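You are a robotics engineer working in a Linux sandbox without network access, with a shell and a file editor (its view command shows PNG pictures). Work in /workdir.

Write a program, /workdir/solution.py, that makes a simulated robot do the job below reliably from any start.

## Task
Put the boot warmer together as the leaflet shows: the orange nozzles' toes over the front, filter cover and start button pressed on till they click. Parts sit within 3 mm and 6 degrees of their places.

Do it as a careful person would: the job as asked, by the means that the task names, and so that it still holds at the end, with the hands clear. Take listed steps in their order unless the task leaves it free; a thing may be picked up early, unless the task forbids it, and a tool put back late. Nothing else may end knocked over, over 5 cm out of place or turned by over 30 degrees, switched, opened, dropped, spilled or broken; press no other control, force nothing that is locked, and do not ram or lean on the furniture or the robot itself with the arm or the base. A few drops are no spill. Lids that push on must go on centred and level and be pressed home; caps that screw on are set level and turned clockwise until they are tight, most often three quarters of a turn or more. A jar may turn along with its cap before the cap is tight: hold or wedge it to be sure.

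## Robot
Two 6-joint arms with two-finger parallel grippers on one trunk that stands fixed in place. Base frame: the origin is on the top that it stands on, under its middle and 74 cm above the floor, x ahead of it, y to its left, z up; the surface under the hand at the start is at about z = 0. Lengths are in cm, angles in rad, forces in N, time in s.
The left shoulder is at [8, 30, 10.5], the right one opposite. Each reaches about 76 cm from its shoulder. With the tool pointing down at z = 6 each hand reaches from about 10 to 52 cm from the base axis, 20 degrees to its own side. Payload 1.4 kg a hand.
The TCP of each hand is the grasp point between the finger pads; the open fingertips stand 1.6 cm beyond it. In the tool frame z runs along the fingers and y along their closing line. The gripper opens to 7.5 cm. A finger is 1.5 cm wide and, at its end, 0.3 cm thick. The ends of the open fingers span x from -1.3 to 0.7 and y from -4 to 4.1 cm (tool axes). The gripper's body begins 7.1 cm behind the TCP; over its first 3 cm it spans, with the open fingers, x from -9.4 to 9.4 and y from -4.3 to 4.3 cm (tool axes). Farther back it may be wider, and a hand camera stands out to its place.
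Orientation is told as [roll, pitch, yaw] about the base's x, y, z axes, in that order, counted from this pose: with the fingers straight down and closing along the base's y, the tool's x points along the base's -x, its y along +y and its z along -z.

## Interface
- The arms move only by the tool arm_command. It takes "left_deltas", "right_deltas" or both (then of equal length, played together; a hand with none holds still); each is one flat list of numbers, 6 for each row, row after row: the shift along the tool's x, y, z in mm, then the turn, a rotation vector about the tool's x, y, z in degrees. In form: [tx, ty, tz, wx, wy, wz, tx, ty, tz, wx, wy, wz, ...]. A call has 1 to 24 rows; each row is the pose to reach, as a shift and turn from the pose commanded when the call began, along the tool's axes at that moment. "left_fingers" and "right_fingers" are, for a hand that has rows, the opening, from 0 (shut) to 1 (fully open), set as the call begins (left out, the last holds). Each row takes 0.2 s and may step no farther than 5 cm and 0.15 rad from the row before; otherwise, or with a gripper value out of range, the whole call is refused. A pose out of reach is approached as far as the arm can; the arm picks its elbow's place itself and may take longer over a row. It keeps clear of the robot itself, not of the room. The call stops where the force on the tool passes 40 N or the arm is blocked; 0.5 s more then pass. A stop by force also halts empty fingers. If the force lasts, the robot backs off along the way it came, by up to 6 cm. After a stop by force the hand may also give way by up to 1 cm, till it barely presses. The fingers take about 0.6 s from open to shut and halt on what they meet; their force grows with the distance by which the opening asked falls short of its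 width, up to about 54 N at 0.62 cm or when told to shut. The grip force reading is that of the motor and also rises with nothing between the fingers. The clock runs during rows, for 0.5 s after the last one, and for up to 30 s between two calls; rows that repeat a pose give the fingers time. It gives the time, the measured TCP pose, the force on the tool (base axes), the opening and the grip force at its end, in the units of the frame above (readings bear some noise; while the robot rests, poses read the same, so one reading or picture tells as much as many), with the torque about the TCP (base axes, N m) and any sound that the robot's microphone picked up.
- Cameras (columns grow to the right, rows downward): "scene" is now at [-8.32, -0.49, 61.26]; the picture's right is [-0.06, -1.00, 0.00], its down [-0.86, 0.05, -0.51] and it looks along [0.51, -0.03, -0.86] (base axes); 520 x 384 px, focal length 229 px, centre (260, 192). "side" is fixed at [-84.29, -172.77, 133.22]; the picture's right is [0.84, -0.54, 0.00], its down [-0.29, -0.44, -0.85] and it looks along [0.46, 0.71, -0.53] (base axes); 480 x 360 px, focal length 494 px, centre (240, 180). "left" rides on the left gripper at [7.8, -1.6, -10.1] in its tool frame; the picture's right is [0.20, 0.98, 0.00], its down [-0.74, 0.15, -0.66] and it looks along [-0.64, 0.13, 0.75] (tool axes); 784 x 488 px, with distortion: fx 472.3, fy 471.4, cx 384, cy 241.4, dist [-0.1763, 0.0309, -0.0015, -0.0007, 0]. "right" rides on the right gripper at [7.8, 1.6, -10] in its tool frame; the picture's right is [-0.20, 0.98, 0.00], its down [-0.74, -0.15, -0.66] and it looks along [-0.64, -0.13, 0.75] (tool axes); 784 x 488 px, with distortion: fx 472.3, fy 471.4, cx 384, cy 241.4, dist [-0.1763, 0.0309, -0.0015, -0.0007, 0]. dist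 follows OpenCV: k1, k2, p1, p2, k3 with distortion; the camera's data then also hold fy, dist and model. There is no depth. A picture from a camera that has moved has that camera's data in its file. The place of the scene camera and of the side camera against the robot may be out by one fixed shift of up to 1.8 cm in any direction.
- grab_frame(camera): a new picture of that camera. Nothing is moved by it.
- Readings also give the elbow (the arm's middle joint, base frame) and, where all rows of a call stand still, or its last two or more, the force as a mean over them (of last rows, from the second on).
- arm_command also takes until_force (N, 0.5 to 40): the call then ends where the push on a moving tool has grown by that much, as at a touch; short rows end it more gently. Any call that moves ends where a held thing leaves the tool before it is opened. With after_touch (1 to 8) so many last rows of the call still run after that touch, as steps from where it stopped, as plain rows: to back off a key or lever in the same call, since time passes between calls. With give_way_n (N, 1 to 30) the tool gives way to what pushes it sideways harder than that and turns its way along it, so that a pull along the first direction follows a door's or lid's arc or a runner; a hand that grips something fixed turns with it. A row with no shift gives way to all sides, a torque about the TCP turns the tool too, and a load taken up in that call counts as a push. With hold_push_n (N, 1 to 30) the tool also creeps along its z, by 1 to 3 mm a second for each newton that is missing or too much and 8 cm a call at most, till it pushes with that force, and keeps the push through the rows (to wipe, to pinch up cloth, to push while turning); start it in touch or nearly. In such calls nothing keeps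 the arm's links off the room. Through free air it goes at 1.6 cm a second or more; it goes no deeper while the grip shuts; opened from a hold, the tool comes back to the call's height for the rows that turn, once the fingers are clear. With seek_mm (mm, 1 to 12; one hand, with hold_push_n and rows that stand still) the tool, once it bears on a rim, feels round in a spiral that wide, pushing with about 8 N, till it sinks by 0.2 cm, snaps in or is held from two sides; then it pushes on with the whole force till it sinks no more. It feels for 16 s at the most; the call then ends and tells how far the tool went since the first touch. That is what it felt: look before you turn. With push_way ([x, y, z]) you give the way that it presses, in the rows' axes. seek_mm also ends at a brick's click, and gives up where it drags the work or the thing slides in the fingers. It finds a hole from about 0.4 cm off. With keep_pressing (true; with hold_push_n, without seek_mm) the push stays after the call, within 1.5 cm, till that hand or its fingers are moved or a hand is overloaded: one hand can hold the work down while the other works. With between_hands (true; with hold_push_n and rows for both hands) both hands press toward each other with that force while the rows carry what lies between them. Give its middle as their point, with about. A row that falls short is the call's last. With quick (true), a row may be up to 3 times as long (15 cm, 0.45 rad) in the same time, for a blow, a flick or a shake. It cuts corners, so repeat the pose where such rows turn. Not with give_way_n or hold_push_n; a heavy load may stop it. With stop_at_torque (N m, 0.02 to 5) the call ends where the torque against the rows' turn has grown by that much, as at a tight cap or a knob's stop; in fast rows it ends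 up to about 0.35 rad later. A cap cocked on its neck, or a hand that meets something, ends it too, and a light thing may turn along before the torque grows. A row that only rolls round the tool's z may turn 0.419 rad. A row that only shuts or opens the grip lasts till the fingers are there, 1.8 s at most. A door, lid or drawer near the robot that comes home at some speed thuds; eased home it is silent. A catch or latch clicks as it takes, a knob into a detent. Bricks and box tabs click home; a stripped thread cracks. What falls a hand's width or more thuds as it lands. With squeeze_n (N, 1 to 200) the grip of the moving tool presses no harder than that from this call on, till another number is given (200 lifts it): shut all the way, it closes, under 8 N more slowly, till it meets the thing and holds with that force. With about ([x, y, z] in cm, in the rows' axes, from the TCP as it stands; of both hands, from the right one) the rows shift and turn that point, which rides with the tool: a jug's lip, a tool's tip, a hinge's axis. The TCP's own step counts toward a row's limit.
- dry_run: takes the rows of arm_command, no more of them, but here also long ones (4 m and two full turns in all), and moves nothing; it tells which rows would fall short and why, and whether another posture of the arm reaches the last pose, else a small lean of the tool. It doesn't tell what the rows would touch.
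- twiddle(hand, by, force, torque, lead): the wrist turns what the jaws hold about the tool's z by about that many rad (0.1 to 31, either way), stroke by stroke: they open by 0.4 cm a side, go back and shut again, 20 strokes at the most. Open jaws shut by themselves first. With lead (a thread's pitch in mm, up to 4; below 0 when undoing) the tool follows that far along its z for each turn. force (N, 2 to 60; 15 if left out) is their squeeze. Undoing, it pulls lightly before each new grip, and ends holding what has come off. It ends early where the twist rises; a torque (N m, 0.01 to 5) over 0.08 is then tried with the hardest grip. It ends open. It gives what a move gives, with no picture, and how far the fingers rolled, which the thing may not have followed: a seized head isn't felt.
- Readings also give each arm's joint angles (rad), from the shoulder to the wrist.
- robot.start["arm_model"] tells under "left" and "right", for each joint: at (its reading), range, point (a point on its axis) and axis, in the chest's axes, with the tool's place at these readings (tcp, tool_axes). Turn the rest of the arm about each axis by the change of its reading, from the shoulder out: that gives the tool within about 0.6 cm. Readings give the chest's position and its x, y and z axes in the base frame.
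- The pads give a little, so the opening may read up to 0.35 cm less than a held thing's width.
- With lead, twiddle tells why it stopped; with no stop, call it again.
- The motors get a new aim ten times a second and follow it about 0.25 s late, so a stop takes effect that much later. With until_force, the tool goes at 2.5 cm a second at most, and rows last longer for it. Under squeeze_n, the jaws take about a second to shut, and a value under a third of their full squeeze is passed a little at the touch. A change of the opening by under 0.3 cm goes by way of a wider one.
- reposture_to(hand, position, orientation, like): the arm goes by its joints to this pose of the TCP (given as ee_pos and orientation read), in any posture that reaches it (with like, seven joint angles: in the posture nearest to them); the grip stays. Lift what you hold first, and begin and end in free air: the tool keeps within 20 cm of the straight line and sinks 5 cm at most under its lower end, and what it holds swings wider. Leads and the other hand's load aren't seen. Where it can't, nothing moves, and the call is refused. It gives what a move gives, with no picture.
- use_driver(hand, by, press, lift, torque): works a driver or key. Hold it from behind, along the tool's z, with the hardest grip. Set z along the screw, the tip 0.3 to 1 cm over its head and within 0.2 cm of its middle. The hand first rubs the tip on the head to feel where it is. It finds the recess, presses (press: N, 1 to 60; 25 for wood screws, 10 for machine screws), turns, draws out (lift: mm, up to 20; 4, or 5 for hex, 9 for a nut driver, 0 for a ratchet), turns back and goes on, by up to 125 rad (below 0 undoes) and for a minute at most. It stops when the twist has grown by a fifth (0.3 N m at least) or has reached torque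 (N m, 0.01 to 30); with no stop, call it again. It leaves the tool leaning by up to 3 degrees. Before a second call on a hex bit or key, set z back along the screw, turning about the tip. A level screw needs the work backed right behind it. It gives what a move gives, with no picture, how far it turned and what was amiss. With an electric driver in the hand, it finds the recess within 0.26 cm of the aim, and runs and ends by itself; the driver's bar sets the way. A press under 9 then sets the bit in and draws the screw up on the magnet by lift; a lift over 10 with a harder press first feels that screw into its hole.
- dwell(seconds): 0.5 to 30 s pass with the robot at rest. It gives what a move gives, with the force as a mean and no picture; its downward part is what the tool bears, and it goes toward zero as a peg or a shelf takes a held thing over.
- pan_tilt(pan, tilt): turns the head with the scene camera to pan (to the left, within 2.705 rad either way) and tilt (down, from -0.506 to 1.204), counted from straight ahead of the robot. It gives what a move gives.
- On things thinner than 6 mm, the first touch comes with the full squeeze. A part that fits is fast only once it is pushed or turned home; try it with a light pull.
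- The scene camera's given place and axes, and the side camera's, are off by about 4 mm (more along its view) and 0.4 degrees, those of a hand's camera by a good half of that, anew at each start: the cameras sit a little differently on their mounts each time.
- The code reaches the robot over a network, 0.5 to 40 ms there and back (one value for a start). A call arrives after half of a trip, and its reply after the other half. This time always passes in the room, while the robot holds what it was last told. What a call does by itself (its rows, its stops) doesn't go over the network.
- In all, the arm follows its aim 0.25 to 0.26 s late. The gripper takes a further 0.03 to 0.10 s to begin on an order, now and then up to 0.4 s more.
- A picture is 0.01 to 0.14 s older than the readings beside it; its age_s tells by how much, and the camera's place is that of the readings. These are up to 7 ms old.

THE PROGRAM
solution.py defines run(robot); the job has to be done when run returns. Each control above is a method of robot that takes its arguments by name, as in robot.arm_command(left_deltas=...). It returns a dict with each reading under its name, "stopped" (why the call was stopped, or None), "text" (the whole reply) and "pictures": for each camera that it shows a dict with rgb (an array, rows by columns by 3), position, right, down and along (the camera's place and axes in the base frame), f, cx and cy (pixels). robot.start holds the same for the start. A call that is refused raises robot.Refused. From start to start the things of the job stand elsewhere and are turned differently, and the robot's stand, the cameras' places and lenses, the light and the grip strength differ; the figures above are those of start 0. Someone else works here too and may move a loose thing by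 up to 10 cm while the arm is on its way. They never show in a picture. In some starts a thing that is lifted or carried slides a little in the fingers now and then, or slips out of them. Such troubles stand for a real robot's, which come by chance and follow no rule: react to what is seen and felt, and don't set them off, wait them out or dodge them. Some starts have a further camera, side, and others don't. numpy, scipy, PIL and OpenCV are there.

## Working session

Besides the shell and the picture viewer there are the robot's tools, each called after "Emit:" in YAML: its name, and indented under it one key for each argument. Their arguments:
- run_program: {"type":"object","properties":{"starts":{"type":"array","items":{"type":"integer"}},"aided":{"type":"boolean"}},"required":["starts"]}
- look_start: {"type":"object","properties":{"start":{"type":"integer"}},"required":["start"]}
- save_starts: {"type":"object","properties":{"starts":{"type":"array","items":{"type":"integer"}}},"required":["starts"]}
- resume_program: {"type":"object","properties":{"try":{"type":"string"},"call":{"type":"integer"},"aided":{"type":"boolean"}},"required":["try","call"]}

Start 0 reads:
time: 0.0
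left_ee_pos: [39.71, 29.64, 11.24]
left_orientation: [-0.005, 0.023, 0.002]
left_wrist_force: [0.3, 0.0, 0.0]
left_torque: [-0.02, 0.01, 0.0]
left_opening: 7.5
left_grip_force: 0.2
left_joint angles: [0.007, 0.449, 0.0, 1.33, 1.388, 1.564, 0.007]
left_elbow: [19.39, 29.91, 34.32]
right_ee_pos: [39.94, -29.68, 11.91]
right_orientation: [0.007, 0.026, -0.002]
right_wrist_force: [0.0, 0.3, -0.2]
right_torque: [-0.01, -0.03, 0.01]
right_opening: 7.5
right_grip_force: 0.1
right_joint angles: [0.005, 0.463, 0.0, 1.281, 1.422, 1.564, 0.009]
right_elbow: [19.8, -29.89, 34.12]
chest position: [-0.01, -0.0, 10.5]
chest axes: [[1.0, 0.0, 0.0], [0.0, 1.0, 0.0], [0.0, 0.0, 1.0]]
head pan, tilt: [-0.063, 1.038]
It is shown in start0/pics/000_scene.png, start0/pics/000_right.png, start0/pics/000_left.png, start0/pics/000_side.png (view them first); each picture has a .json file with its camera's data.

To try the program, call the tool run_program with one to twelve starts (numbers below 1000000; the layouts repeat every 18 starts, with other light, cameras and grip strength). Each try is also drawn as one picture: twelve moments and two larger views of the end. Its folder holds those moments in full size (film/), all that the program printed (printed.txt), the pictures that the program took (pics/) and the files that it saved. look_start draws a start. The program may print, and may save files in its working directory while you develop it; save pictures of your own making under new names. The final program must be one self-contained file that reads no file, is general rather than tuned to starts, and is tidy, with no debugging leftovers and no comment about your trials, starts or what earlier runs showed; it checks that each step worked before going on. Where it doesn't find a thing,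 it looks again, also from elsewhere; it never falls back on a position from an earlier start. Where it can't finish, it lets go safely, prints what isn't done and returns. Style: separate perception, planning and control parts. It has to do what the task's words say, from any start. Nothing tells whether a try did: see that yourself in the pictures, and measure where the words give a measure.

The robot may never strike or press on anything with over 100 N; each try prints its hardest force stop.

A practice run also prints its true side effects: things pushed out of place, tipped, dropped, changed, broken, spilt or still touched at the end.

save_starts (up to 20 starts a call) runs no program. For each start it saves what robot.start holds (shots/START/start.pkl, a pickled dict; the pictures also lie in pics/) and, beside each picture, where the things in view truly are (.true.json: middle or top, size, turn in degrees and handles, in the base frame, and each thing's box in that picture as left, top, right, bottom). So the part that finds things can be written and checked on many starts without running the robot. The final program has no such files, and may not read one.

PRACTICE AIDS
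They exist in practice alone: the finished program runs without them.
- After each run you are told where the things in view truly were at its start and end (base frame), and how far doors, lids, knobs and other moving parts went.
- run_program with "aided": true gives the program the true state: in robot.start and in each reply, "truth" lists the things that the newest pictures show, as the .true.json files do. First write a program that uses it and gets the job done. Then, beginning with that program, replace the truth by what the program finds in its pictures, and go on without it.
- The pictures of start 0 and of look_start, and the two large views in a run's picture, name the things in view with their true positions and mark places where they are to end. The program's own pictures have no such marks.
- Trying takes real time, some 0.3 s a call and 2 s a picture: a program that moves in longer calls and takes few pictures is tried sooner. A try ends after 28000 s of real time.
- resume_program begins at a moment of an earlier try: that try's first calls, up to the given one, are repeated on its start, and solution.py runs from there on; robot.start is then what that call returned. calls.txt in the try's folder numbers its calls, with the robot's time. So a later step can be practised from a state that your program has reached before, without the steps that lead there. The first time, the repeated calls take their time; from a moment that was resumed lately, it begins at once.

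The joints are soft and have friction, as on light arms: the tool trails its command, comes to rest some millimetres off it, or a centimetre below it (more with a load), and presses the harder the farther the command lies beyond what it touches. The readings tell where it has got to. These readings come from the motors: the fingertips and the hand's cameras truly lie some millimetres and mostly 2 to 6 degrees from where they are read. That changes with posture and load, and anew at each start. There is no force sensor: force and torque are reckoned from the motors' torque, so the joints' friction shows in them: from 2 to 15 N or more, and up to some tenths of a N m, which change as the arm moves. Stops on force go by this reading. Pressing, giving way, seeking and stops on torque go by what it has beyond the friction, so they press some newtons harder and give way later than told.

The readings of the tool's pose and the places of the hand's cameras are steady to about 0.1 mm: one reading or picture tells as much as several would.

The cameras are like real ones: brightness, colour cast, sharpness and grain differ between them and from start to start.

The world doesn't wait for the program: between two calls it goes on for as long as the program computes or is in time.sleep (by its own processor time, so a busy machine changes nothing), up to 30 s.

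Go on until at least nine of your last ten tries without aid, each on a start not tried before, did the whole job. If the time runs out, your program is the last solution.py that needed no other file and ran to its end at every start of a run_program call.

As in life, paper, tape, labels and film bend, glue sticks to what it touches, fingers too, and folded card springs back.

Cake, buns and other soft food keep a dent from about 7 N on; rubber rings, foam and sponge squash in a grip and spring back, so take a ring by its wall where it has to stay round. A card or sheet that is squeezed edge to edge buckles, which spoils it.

```bash
cd /workdir; ls -laR . | head -60; nproc; free -g; python3 -c "import cv2, numpy, scipy; print(cv2.__version__, numpy.__version__, scipy.__version__)"; python3 --version
```

```text
.:
total 16
drwxr-xr-x  4 agent agent 4096 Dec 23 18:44 .
drwxr-xr-x 22 root  root  4096 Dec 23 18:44 ..
drwxr-xr-x  2 agent agent 4096 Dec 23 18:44 pics
drwxr-xr-x  3 agent agent 4096 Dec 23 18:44 start0

./pics:
total 8
drwxr-xr-x 2 agent agent 4096 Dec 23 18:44 .
drwxr-xr-x 4 agent agent 4096 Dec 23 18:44 ..

./start0:
total 12
drwxr-xr-x 3 agent agent 4096 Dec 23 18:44 .
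drwxr-xr-x 4 agent agent 4096 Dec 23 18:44 ..
drwxr-xr-x 2 agent agent 4096 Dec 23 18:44 pics

./start0/pics:
total 1508
drwxr-xr-x 2 agent agent   4096 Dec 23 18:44 .
drwxr-xr-x 3 agent agent   4096 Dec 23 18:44 ..
-rw-r--r-- 1 agent agent    275 Jan  1  1970 000_left.json
-rw-r--r-- 1 agent agent 424461 Jan  1  1970 000_left.png
-rw-r--r-- 1 agent agent    275 Jan  1  1970 000_right.json
-rw-r--r-- 1 agent agent 495313 Jan  1  1970 000_right.png
-rw-r--r-- 1 agent agent    195 Jan  1  1970 000_scene.json
-rw-r--r-- 1 agent agent 307551 Jan  1  1970 000_scene.png
-rw-r--r-- 1 agent agent    198 Jan  1  1970 000_side.json
-rw-r--r-- 1 agent agent 283036 Jan  1  1970 000_side.png
2
               total        used        free      shared  buff/cache   available
Mem:               3           0           3           0           0           3
Swap:              0           0           0
4.12.0 2.3.5 1.16.1
Python 3.13.15
```

View /workdir/start0/pics/000_scene.png

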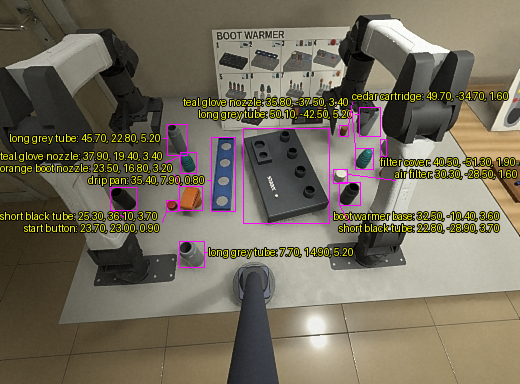

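View /workdir/start0/pics/000_right.png

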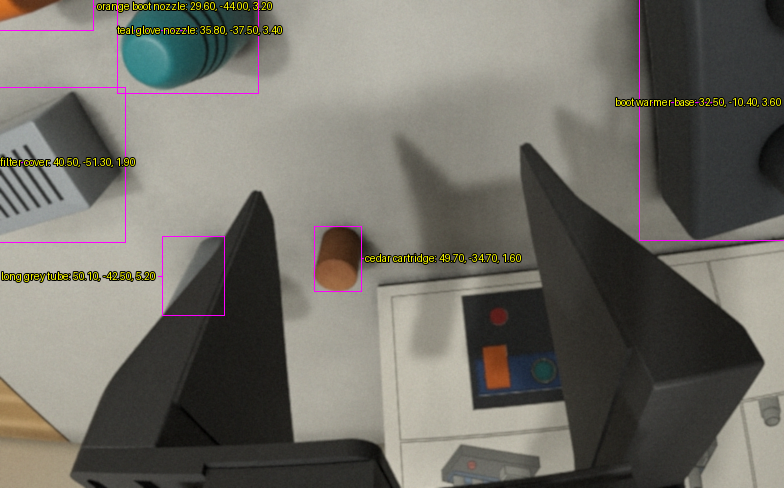

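View /workdir/start0/pics/000_left.png

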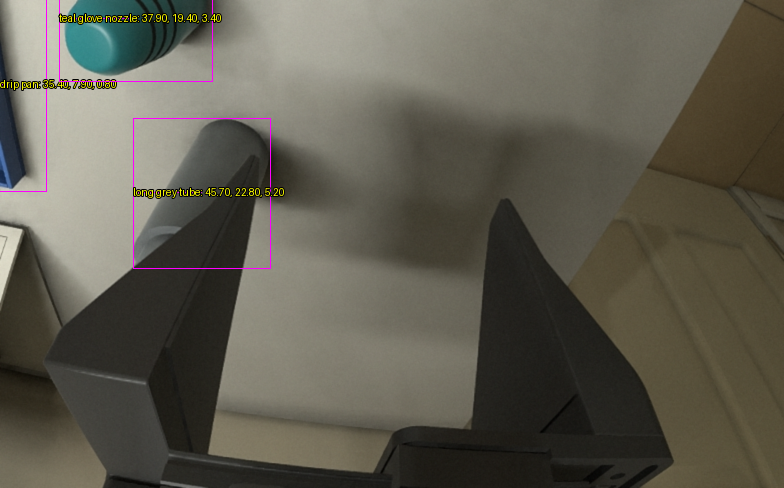

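View /workdir/start0/pics/000_side.png

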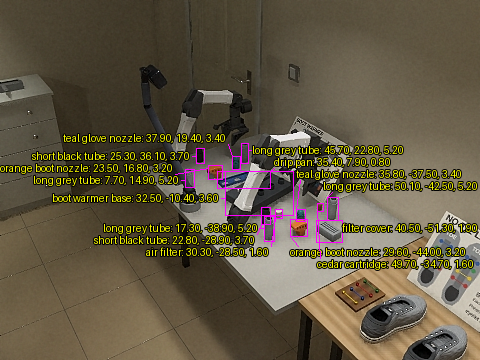

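Emit:
save_starts:
  starts: [0,1,2,3,4,5,6,7,8,9,10,11,12,13,14,15,16,17]

```text
shots/0: start.pkl, pics/000_scene.true.json, pics/000_right.true.json, pics/000_left.true.json, pics/000_side.true.json
shots/1: start.pkl, pics/000_scene.true.json, pics/000_right.true.json, pics/000_left.true.json, pics/000_side.true.json
shots/2: start.pkl, pics/000_scene.true.json, pics/000_right.true.json, pics/000_left.true.json, pics/000_side.true.json
shots/3: start.pkl, pics/000_scene.true.json, pics/000_right.true.json, pics/000_left.true.json, pics/000_side.true.json
shots/4: start.pkl, pics/000_scene.true.json, pics/000_right.true.json, pics/000_left.true.json, pics/000_side.true.json
shots/5: start.pkl, pics/000_scene.true.json, pics/000_right.true.json, pics/000_left.true.json, pics/000_side.true.json
shots/6: start.pkl, pics/000_scene.true.json, pics/000_right.true.json, pics/000_left.true.json, pics/000_side.true.json
shots/7: start.pkl, pics/000_scene.true.json, pics/000_right.true.json, pics/000_left.true.json, pics/000_side.true.json
shots/8: start.pkl, pics/000_scene.true.json, pics/000_right.true.json, pics/000_left.true.json, pics/000_side.true.json
shots/9: start.pkl, pics/000_scene.true.json, pics/000_right.true.json, pics/000_left.true.json, pics/000_side.true.json
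shots/10: start.pkl, pics/000_scene.true.json, pics/000_right.true.json, pics/000_left.true.json, pics/000_side.true.json
shots/11: start.pkl, pics/000_scene.true.json, pics/000_right.true.json, pics/000_left.true.json, pics/000_side.true.json
shots/12: start.pkl, pics/000_scene.true.json, pics/000_right.true.json, pics/000_left.true.json, pics/000_side.true.json
shots/13: start.pkl, pics/000_scene.true.json, pics/000_right.true.json, pics/000_left.true.json, pics/000_side.true.json
shots/14: start.pkl, pics/000_scene.true.json, pics/000_right.true.json, pics/000_left.true.json, pics/000_side.true.json
shots/15: start.pkl, pics/000_scene.true.json, pics/000_right.true.json, pics/000_left.true.json, pics/000_side.true.json
shots/16: start.pkl, pics/000_scene.true.json, pics/000_right.true.json, pics/000_left.true.json, pics/000_side.true.json
shots/17: start.pkl, pics/000_scene.true.json, pics/000_right.true.json, pics/000_left.true.json, pics/000_side.true.json
```

```bash
cd /workdir; cat start0/pics/*.json; ls -R shots | head -40
```

```text
{"position": [32.05, 28.14, 21.51], "right": [-0.2048, 0.9788, 0.0008], "down": [0.7533, 0.1571, 0.6387], "along": [0.6251, 0.1314, -0.7695], "f": 472.3, "cx": 384.0, "cy": 241.4, "fy": 471.4, "dist": [-0.1763, 0.0309, -0.0015, -0.0007, 0], "model": "radial", "age_s": 0.031}{"position": [32.44, -28.05, 22.19], "right": [0.2044, 0.9789, 0.0027], "down": [0.755, -0.1595, 0.636], "along": [0.6231, -0.1279, -0.7717], "f": 472.3, "cx": 384.0, "cy": 241.4, "fy": 471.4, "dist": [-0.1763, 0.0309, -0.0015, -0.0007, 0], "model": "radial", "age_s": 0.047}{"position": [-8.32, -0.49, 61.26], "right": [-0.0636, -0.998, 0.0], "down": [-0.8599, 0.0548, -0.5075], "along": [0.5065, -0.0323, -0.8616], "f": 228.9, "cx": 260.0, "cy": 192.0, "age_s":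 0.041}{"position": [-84.29, -172.77, 133.22], "right": [0.8391, -0.544, 0.0], "down": [-0.2863, -0.4416, -0.8503], "along": [0.4626, 0.7135, -0.5263], "f": 494.5, "cx": 240.0, "cy": 180.0, "age_s": 0.035}shots:
0
1
10
11
12
13
14
15
16
17
2
3
4
5
6
7
8
9

shots/0:
pics
start.pkl

shots/0/pics:
000_left.json
000_left.png
000_left.true.json
000_right.json
000_right.png
000_right.true.json
000_scene.json
000_scene.png
000_scene.true.json
000_side.json
000_side.png
000_side.true.json

shots/1:
pics
```

```bash
cd /workdir; cat shots/0/pics/000_scene.true.json; echo; cat shots/0/pics/000_side.true.json; python3 -c "
import pickle
d=pickle.load(open('shots/0/start.pkl','rb'))
for k,v in d.items():
    if k=='pictures':
        for c,p in v.items(): print(c,{a:(b if a!='rgb' else b.shape) for a,b in p.items()})
    else: print(k,repr(v))
"
```

```text
{"time_s": 0.0, "things": [{"name": "boot warmer base", "centre": [32.5, -10.4, 3.6], "size": [30.0, 18.0, 7.2], "yaw": -169.0, "tilt": 0, "foot_top_z": [0.0, 7.2], "box": [243, 128, 329, 223]}, {"name": "drip pan", "centre": [35.4, 7.9, 0.8], "size": [28.0, 5.6, 1.6], "yaw": -3.0, "tilt": 0, "foot_top_z": [0.0, 1.6], "box": [211, 137, 235, 211]}, {"name": "long grey tube", "centre": [45.7, 22.8, 5.2], "size": [4.0, 4.0, 10.3], "yaw": 136.0, "tilt": 0, "foot_top_z": [0.0, 10.3], "box": [167, 124, 187, 155]}, {"name": "long grey tube", "centre": [7.7, 14.9, 5.2], "size": [4.0, 4.0, 10.3], "yaw": -146.0, "tilt": 0, "foot_top_z": [0.0, 10.3], "box": [179, 241, 204, 267]}, {"name": "long grey tube", "centre": [17.3, -38.9, 5.2], "size": [4.0, 4.0, 10.3], "yaw": 23.0, "tilt": 0, "foot_top_z": [0.0, 10.3]}, {"name": "long grey tube", "centre": [50.1, -42.5, 5.2], "size": [4.0, 4.0, 10.3], "yaw": -57.0, "tilt": 0, "foot_top_z": [0.0,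 10.3], "box": [359, 107, 380, 136]}, {"name": "short black tube", "centre": [25.3, 36.1, 3.7], "size": [4.0, 4.0, 7.3], "yaw": -178.0, "tilt": 0, "foot_top_z": [0.0, 7.3], "box": [110, 187, 136, 210]}, {"name": "orange boot nozzle", "centre": [23.5, 16.8, 3.2], "size": [4.0, 6.6, 6.4], "yaw": -104.0, "tilt": 0, "foot_top_z": [0.0, 6.4], "box": [179, 186, 202, 210]}, {"name": "teal glove nozzle", "centre": [37.9, 19.4, 3.4], "size": [4.0, 4.0, 6.8], "yaw": -91.0, "tilt": 0, "foot_top_z": [0.0, 6.8], "box": [180, 152, 196, 173]}, {"name": "short black tube", "centre": [22.8, -28.9, 3.7], "size": [4.0, 4.0, 7.3], "yaw": -133.0, "tilt": 0, "foot_top_z": [0.0, 7.3], "box": [339, 182, 360, 205]}, {"name": "orange boot nozzle", "centre": [29.6, -44.0, 3.2], "size": [4.0, 6.6, 6.4], "yaw": -95.0, "tilt": 0, "foot_top_z": [0.0, 6.4]}, {"name": "teal glove nozzle", "centre": [35.8, -37.5, 3.4], "size": [4.0, 4.0, 6.8], "yaw": -76.0, "tilt": 0, "foot_top_z": [0.0, 6.8], "box": [355, 148, 373, 169]}, {"name": "air filter", "centre": [30.3, -28.5, 1.6], "size": [3.2, 3.2, 3.2], "yaw": -110.0, "tilt": 0, "foot_top_z": [0.0, 3.2], "box": [333, 169, 347, 183]}, {"name": "cedar cartridge", "centre": [49.7, -34.7, 1.6], "size": [2.4, 2.4, 3.2], "yaw": -58.0, "tilt": 0, "foot_top_z": [0.0, 3.2], "box": [339, 125, 348, 136]}, {"name": "filter cover", "centre": [40.5, -51.3, 1.9], "size": [9.9, 5.3, 3.8], "yaw": 95.0, "tilt": 0, "foot_top_z": [0.0, 3.8], "box": [380, 139, 386, 156]}, {"name": "start button", "centre": [23.7, 23.0, 0.9], "size": [2.8, 2.8, 1.7], "yaw": -87.0, "tilt": 0, "foot_top_z": [0.0, 1.7], "box": [166, 200, 178, 211]}]}
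{"time_s": 0.0, "things": [{"name": "boot warmer base", "centre": [32.5, -10.4, 3.6], "size": [30.0, 18.0, 7.2], "yaw": -169.0, "tilt": 0, "foot_top_z": [0.0, 7.2], "box": [225, 171, 293, 215]}, {"name": "drip pan", "centre": [35.4, 7.9, 0.8], "size": [28.0, 5.6, 1.6], "yaw": -3.0, "tilt": 0, "foot_top_z": [0.0, 1.6], "box": [217, 171, 270, 188]}, {"name": "long grey tube", "centre": [45.7, 22.8, 5.2], "size": [4.0, 4.0, 10.3], "yaw": 136.0, "tilt": 0, "foot_top_z": [0.0, 10.3], "box": [241, 143, 248, 163]}, {"name": "long grey tube", "centre": [7.7, 14.9, 5.2], "size": [4.0, 4.0, 10.3], "yaw": -146.0, "tilt": 0, "foot_top_z": [0.0, 10.3], "box": [185, 169, 194, 187]}, {"name": "long grey tube", "centre": [17.3, -38.9, 5.2], "size": [4.0, 4.0, 10.3], "yaw": 23.0, "tilt": 0, "foot_top_z": [0.0, 10.3], "box": [264, 216, 274, 241]}, {"name": "long grey tube", "centre": [50.1, -42.5, 5.2], "size": [4.0, 4.0, 10.3], "yaw": -57.0, "tilt": 0, "foot_top_z": [0.0, 10.3], "box": [327, 197, 338, 220]}, {"name": "short black tube", "centre": [25.3, 36.1, 3.7], "size": [4.0, 4.0, 7.3], "yaw": -178.0, "tilt": 0, "foot_top_z": [0.0, 7.3], "box": [196, 148, 204, 163]}, {"name": "orange boot nozzle", "centre": [23.5, 16.8, 3.2], "size": [4.0, 6.6, 6.4], "yaw": -104.0, "tilt": 0, "foot_top_z": [0.0, 6.4], "box": [208, 165, 222, 179]}, {"name": "teal glove nozzle", "centre": [37.9, 19.4, 3.4], "size": [4.0, 4.0, 6.8], "yaw": -91.0, "tilt": 0, "foot_top_z": [0.0, 6.8], "box": [232, 156, 240, 169]}, {"name": "short black tube", "centre": [22.8, -28.9, 3.7], "size": [4.0, 4.0, 7.3], "yaw": -133.0, "tilt": 0, "foot_top_z": [0.0, 7.3], "box": [261, 207, 270, 224]}, {"name": "orange boot nozzle", "centre": [29.6, -44.0, 3.2], "size": [4.0, 6.6, 6.4], "yaw": -95.0, "tilt": 0, "foot_top_z": [0.0,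 6.4], "box": [290, 219, 307, 236]}, {"name": "teal glove nozzle", "centre": [35.8, -37.5, 3.4], "size": [4.0, 4.0, 6.8], "yaw": -76.0, "tilt": 0, "foot_top_z": [0.0, 6.8], "box": [296, 209, 305, 221]}, {"name": "air filter", "centre": [30.3, -28.5, 1.6], "size": [3.2, 3.2, 3.2], "yaw": -110.0, "tilt": 0, "foot_top_z": [0.0, 3.2], "box": [275, 209, 282, 218]}, {"name": "cedar cartridge", "centre": [49.7, -34.7, 1.6], "size": [2.4, 2.4, 3.2], "yaw": -58.0, "tilt": 0, "foot_top_z": [0.0, 3.2], "box": [317, 203, 323, 211]}, {"name": "filter cover", "centre": [40.5, -51.3, 1.9], "size": [9.9, 5.3, 3.8], "yaw": 95.0, "tilt": 0, "foot_top_z": [0.0, 3.8], "box": [316, 220, 342, 242]}, {"name": "start button", "centre": [23.7, 23.0, 0.9], "size": [2.8, 2.8, 1.7], "yaw": -87.0, "tilt": 0, "foot_top_z": [0.0, 1.7]}]}stopped None
text 'time: 0.0\nleft_ee_pos: [39.71, 29.64, 11.24]\nleft_orientation: [-0.005, 0.023, 0.002]\nleft_wrist_force: [0.3, 0.0, 0.0]\nleft_torque: [-0.02, 0.01, 0.0]\nleft_opening: 7.5\nleft_grip_force: 0.2\nleft_joint angles: [0.007, 0.449, 0.0, 1.33, 1.388, 1.564, 0.007]\nleft_elbow: [19.39, 29.91, 34.32]\nright_ee_pos: [39.94, -29.68, 11.91]\nright_orientation: [0.007, 0.026, -0.002]\nright_wrist_force: [0.0, 0.3, -0.2]\nright_torque: [-0.01, -0.03, 0.01]\nright_opening: 7.5\nright_grip_force: 0.1\nright_joint angles: [0.005, 0.463, 0.0, 1.281, 1.422, 1.564, 0.009]\nright_elbow: [19.8, -29.89, 34.12]\nchest position: [-0.01, -0.0, 10.5]\nchest axes: [[1.0, 0.0, 0.0], [0.0, 1.0, 0.0], [0.0, 0.0, 1.0]]\nhead pan, tilt: [-0.063, 1.038]'
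time 0.0
left_ee_pos [39.71, 29.64, 11.24]
left_orientation [-0.005, 0.023, 0.002]
left_wrist_force [0.3, 0.0, 0.0]
left_torque [-0.02, 0.01, 0.0]
left_opening 7.5
left_grip_force 0.2
left_joint angles [0.007, 0.449, 0.0, 1.33, 1.388, 1.564, 0.007]
left_elbow [19.39, 29.91, 34.32]
right_ee_pos [39.94, -29.68, 11.91]
right_orientation [0.007, 0.026, -0.002]
right_wrist_force [0.0, 0.3, -0.2]
right_torque [-0.01, -0.03, 0.01]
right_opening 7.5
right_grip_force 0.1
right_joint angles [0.005, 0.463, 0.0, 1.281, 1.422, 1.564, 0.009]
right_elbow [19.8, -29.89, 34.12]
chest position [-0.01, -0.0, 10.5]
chest axes [[1.0, 0.0, 0.0], [0.0, 1.0, 0.0], [0.0, 0.0, 1.0]]
head pan, tilt [-0.063, 1.038]
scene {'position': array([-8.32, -0.49, 61.26]), 'right': array([-0.0636, -0.998 ,  0.    ]), 'down': array([-0.8599,  0.0548, -0.5075]), 'along': array([ 0.5065, -0.0323, -0.8616]), 'f': 228.9, 'cx': 260.0, 'cy': 192.0, 'age_s': 0.041, 'rgb': (384, 520, 3)}
right {'position': array([ 32.44, -28.05,  22.19]), 'right': array([0.2044, 0.9789, 0.0027]), 'down': array([ 0.755 , -0.1595,  0.636 ]), 'along': array([ 0.6231, -0.1279, -0.7717]), 'f': 472.3, 'cx': 384.0, 'cy': 241.4, 'fy': 471.4, 'dist': array([-0.1763,  0.0309, -0.0015, -0.0007,  0.    ]), 'model': 'radial', 'age_s': 0.047, 'rgb': (488, 784, 3)}
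left {'position': array([32.05, 28.14, 21.51]), 'right': array([-2.048e-01,  9.788e-01,  8.000e-04]), 'down': array([0.7533, 0.1571, 0.6387]), 'along': array([ 0.6251,  0.1314, -0.7695]), 'f': 472.3, 'cx': 384.0, 'cy': 241.4, 'fy': 471.4, 'dist': array([-0.1763,  0.0309, -0.0015, -0.0007,  0.    ]), 'model': 'radial', 'age_s': 0.031, 'rgb': (488, 784, 3)}
side {'position': array([ -84.29, -172.77,  133.22]), 'right': array([ 0.8391, -0.544 ,  0.    ]), 'down': array([-0.2863, -0.4416, -0.8503]), 'along': array([ 0.4626,  0.7135, -0.5263]), 'f': 494.5, 'cx': 240.0, 'cy': 180.0, 'age_s': 0.035, 'rgb': (360, 480, 3)}
arm_model {'left': {'at': [0.00681, 0.44785, 0.0, 1.32942, 1.38684, 1.56451, 0.00785], 'range': [[-2.58309, 3.01942], [-1.53589, 2.05949], [0.0, 0.0], [0.03491, 3.05433], [-1.53589, 1.53589], [0.03491, 3.10669], [-2.05949, 2.05949]], 'point': [[6.0, 30.0, -4.09], [8.0, 29.98, 0.0], [8.0, 29.98, 0.0], [19.43, 29.91, 23.8], [44.64, 29.73, 24.65], [48.42, 29.71, 17.17], [44.39, 29.72, 13.73]], 'axis': [[0.0, 0.0, -1.0], [0.0068, 1.0, 0.0], [0.0, 0.0, 0.0], [0.0068, 1.0, 0.0], [0.0068, 1.0, 0.0], [0.9997, -0.0068, -0.0225], [0.0225, 0.0061, 0.9997]], 'slides': [False, False, False, False, False, False, False], 'tcp': [39.7, 29.63, 0.73], 'tool_axes': [[-0.9997, -0.001, 0.0225], [-0.0011, 1.0, -0.0061], [-0.0225, -0.0061, -0.9997]]}, 'right': {'at': [0.00593, 0.46234, 0.0, 1.2816, 1.42297, 1.56451, 0.00803], 'range': [[-2.58309, 3.01942], [-1.53589, 2.05949], [0.0, 0.0], [0.03491, 3.05433], [-1.53589, 1.53589], [0.03491, 3.10669], [-2.05949, 2.05949]], 'point': [[6.0, -30.0, -4.09], [8.0, -29.99, 0.0], [8.0, -29.99, 0.0], [19.78, -29.91, 23.63], [44.94, -29.76, 25.32], [48.71, -29.74, 17.82], [44.67, -29.75, 14.39]], 'axis': [[0.0, 0.0, 1.0], [-0.006, 1.0, 0.0], [0.0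, 0.0, 0.0], [-0.006, 1.0, 0.0], [-0.006, 1.0, 0.0], [-0.9997, -0.006, 0.0253], [-0.0253, 0.0062, -0.9997]], 'slides': [False, False, False, False, False, False, False], 'tcp': [39.94, -29.66, 1.41], 'tool_axes': [[-0.9997, 0.0021, 0.0254], [0.0022, 1.0, 0.0061], [-0.0253, 0.0062, -0.9997]]}}
```

```bash
cd /workdir; mkdir -p v; python3 -c "
import cv2,numpy as np
ims=[cv2.imread(f'shots/{i}/pics/000_scene.png') for i in range(18)]
print([i.shape for i in ims])
for k in range(3):
    rows=[np.hstack([cv2.resize(ims[k*6+r*3+c][0:300,30:490],None,fx=1.4,fy=1.4,interpolation=cv2.INTER_CUBIC) for c in range(3)]) for r in range(2)]
    cv2.imwrite(f'v/m{k}.png',np.vstack(rows))
cv2.imwrite('v/leaf.png',cv2.resize(ims[0][20:140,200:360],None,fx=7,fy=7,interpolation=cv2.INTER_CUBIC))
"
```

```text
[(384, 520, 3), (384, 520, 3), (384, 520, 3), (384, 520, 3), (384, 520, 3), (384, 520, 3), (384, 520, 3), (384, 520, 3), (384, 520, 3), (384, 520, 3), (384, 520, 3), (384, 520, 3), (384, 520, 3), (384, 520, 3), (384, 520, 3), (384, 520, 3), (384, 520, 3), (384, 520, 3)]
```

View /workdir/v/m0.png

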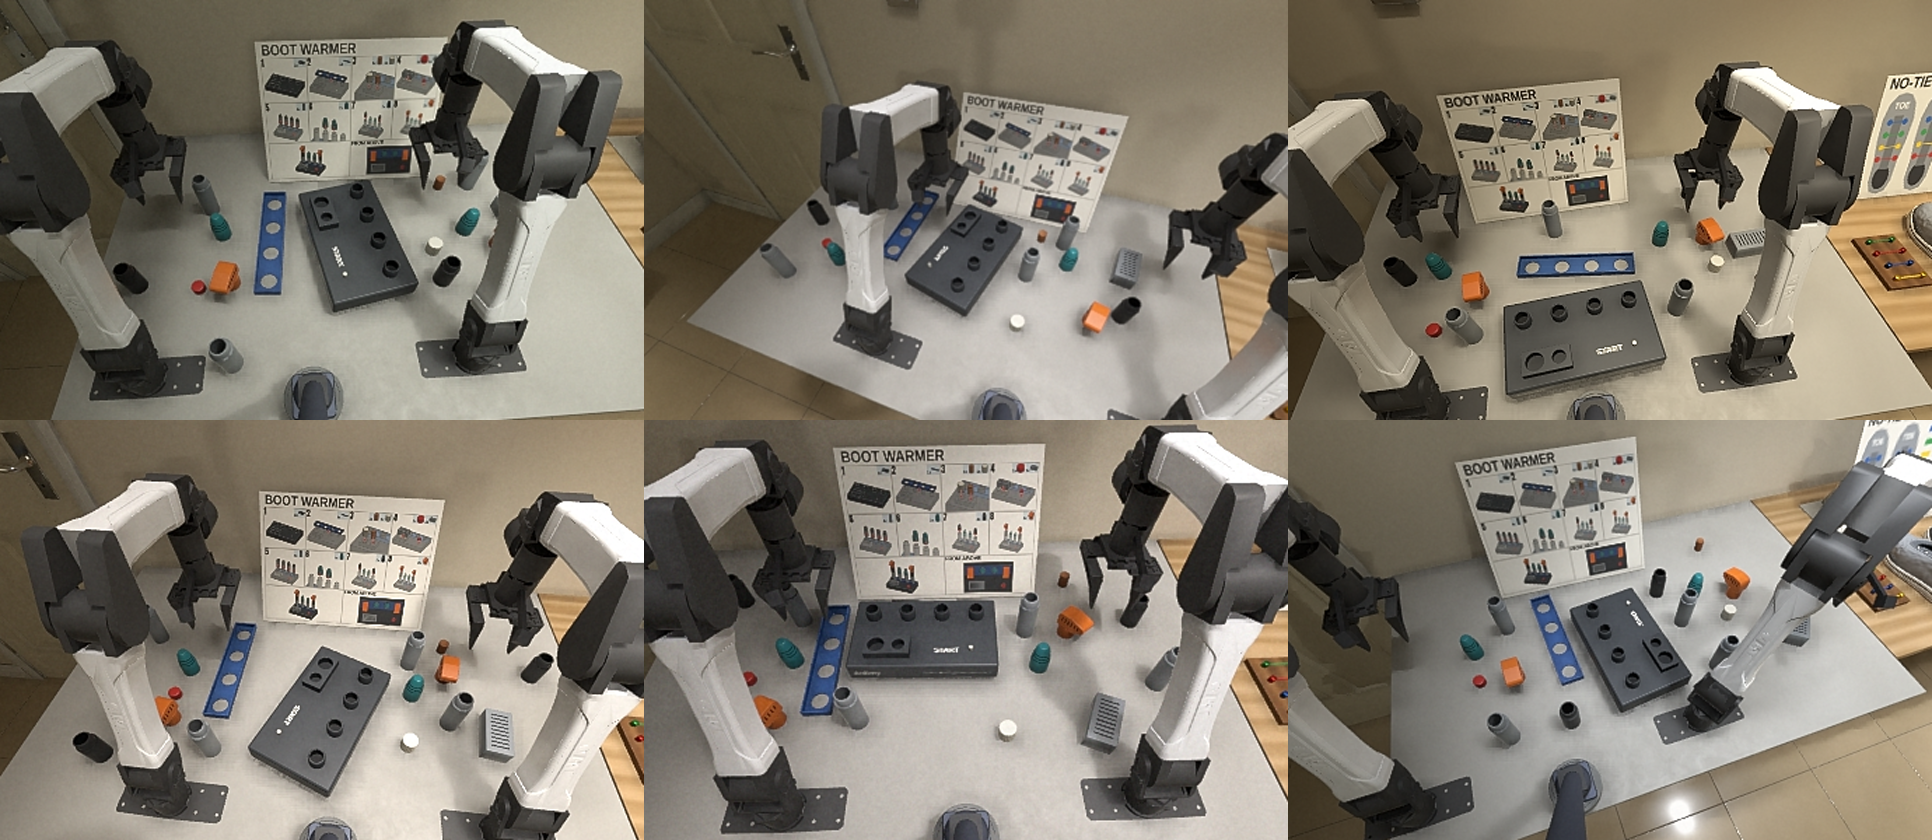

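View /workdir/v/m1.png

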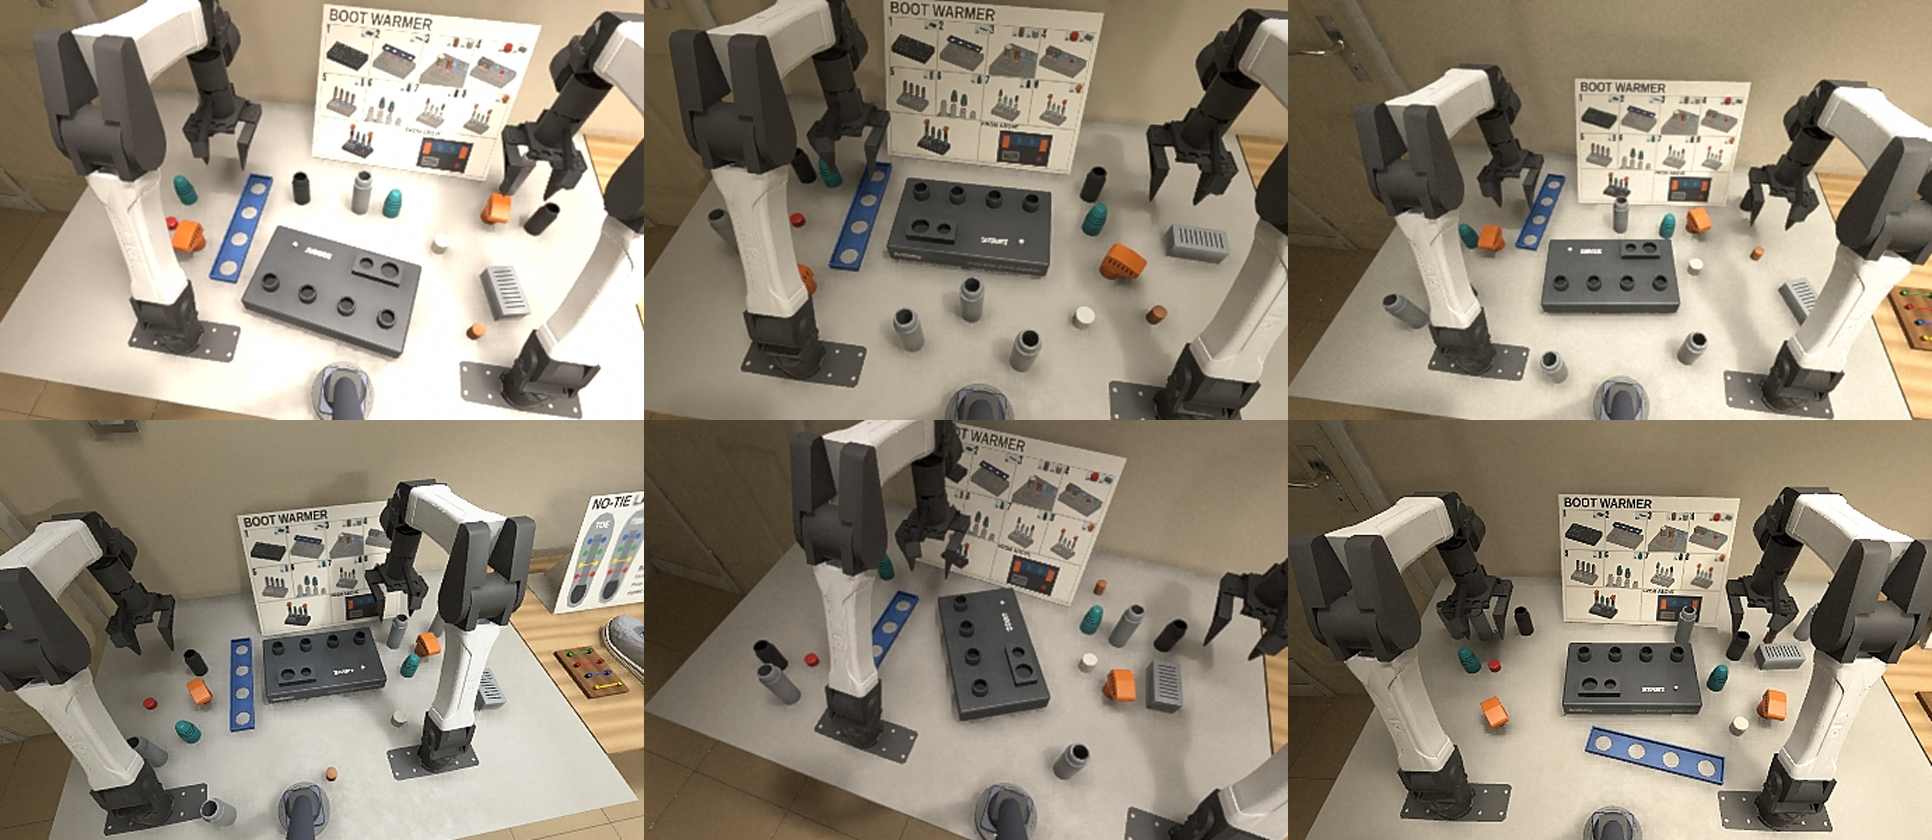

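View /workdir/v/m2.png

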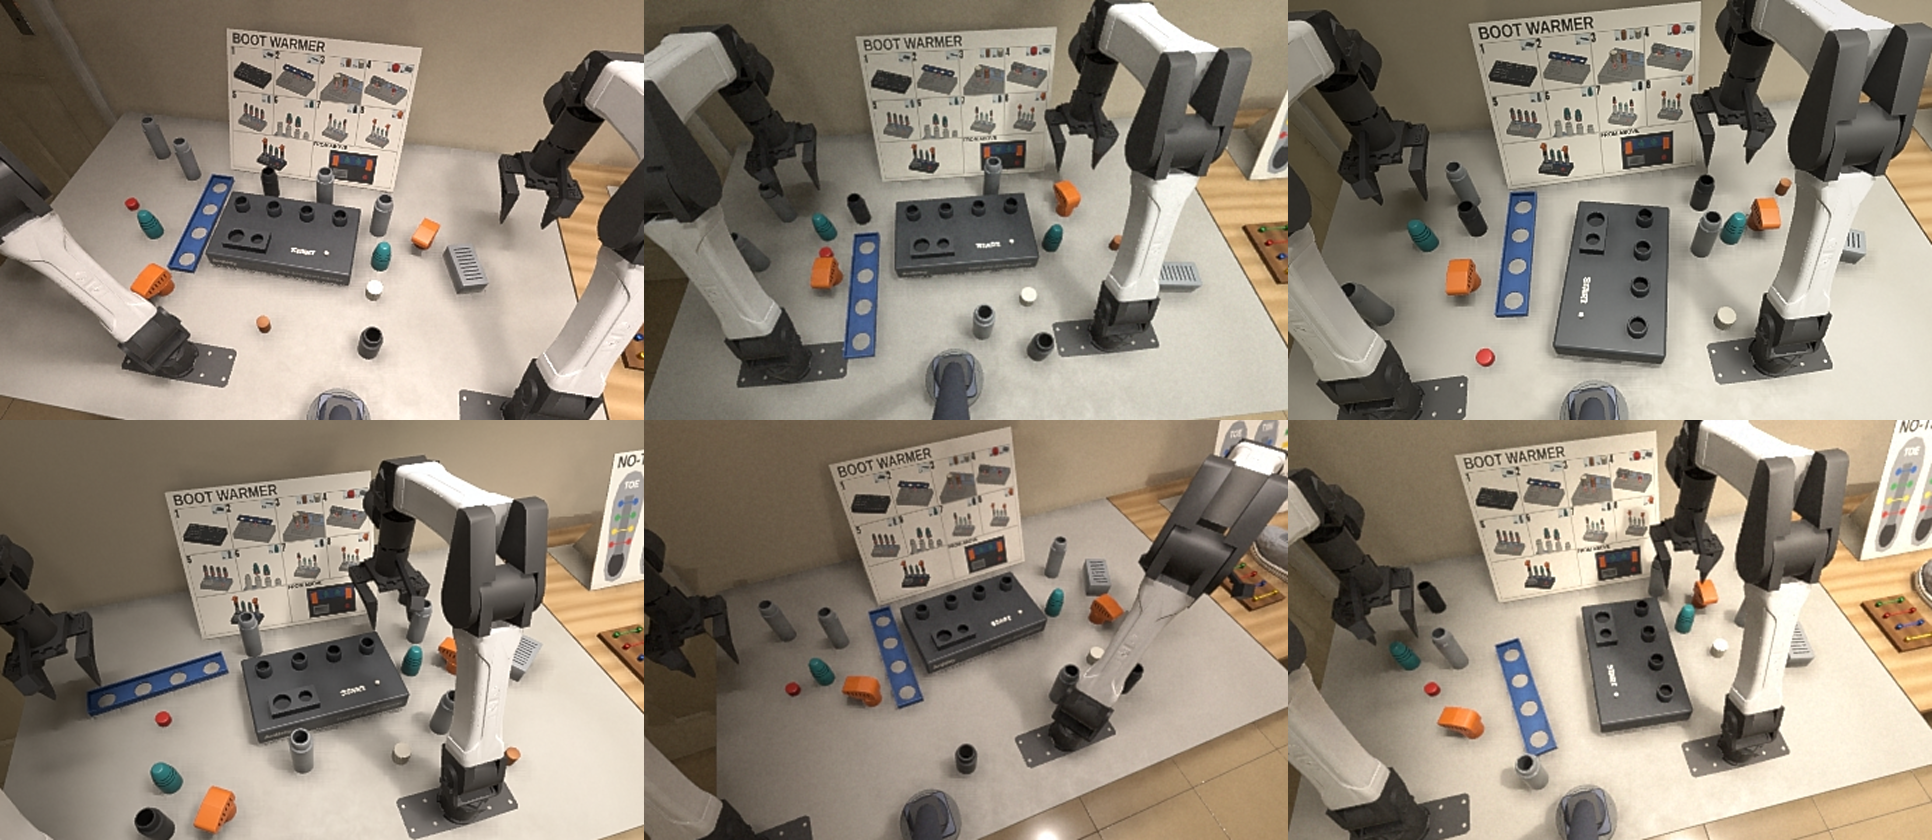

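View /workdir/v/leaf.png

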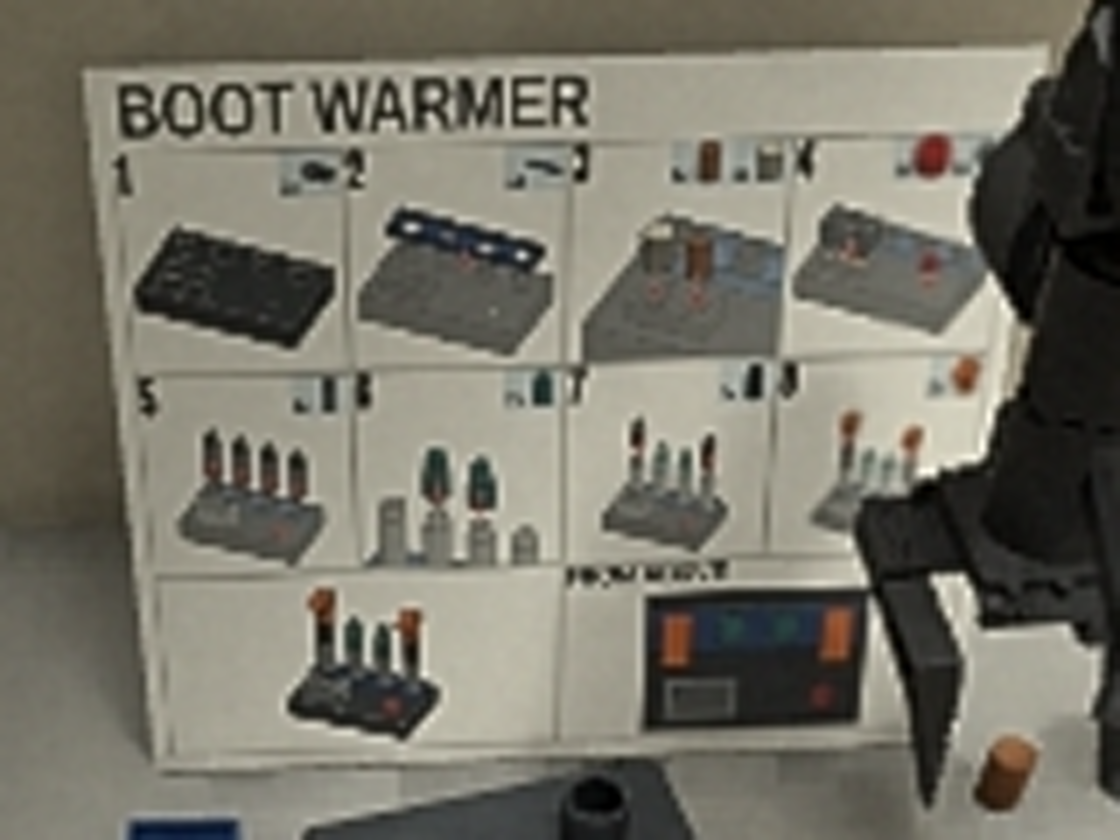

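Emit:
look_start:
  start: 7

```text
time: 0.0
left_ee_pos: [40.04, 29.62, 10.21]
left_orientation: [-0.007, 0.007, 0.0]
left_wrist_force: [0.1, 0.0, -0.8]
left_torque: [-0.02, -0.03, 0.02]
left_opening: 7.5
left_grip_force: 0.0
left_joint angles: [0.007, 0.445, 0.0, 1.37, 1.333, 1.564, 0.007]
left_elbow: [19.4, 29.9, 34.31]
right_ee_pos: [39.86, -29.65, 11.9]
right_orientation: [0.005, 0.031, -0.002]
right_wrist_force: [-0.2, 0.7, 0.5]
right_torque: [-0.01, -0.04, 0.04]
right_opening: 7.5
right_grip_force: 0.1
right_joint angles: [0.007, 0.464, 0.0, 1.279, 1.428, 1.564, 0.009]
right_elbow: [19.79, -29.91, 34.1]
chest position: [0.01, 0.0, 10.5]
chest axes: [[1.0, 0.0, 0.0], [0.0, 1.0, 0.0], [0.0, 0.0, 1.0]]
head pan, tilt: [0.129, 1.035]
pictures: runs/002_start7/pics/000_scene.png, runs/002_start7/pics/000_right.png, runs/002_start7/pics/000_left.png, runs/002_start7/pics/000_side.png
```

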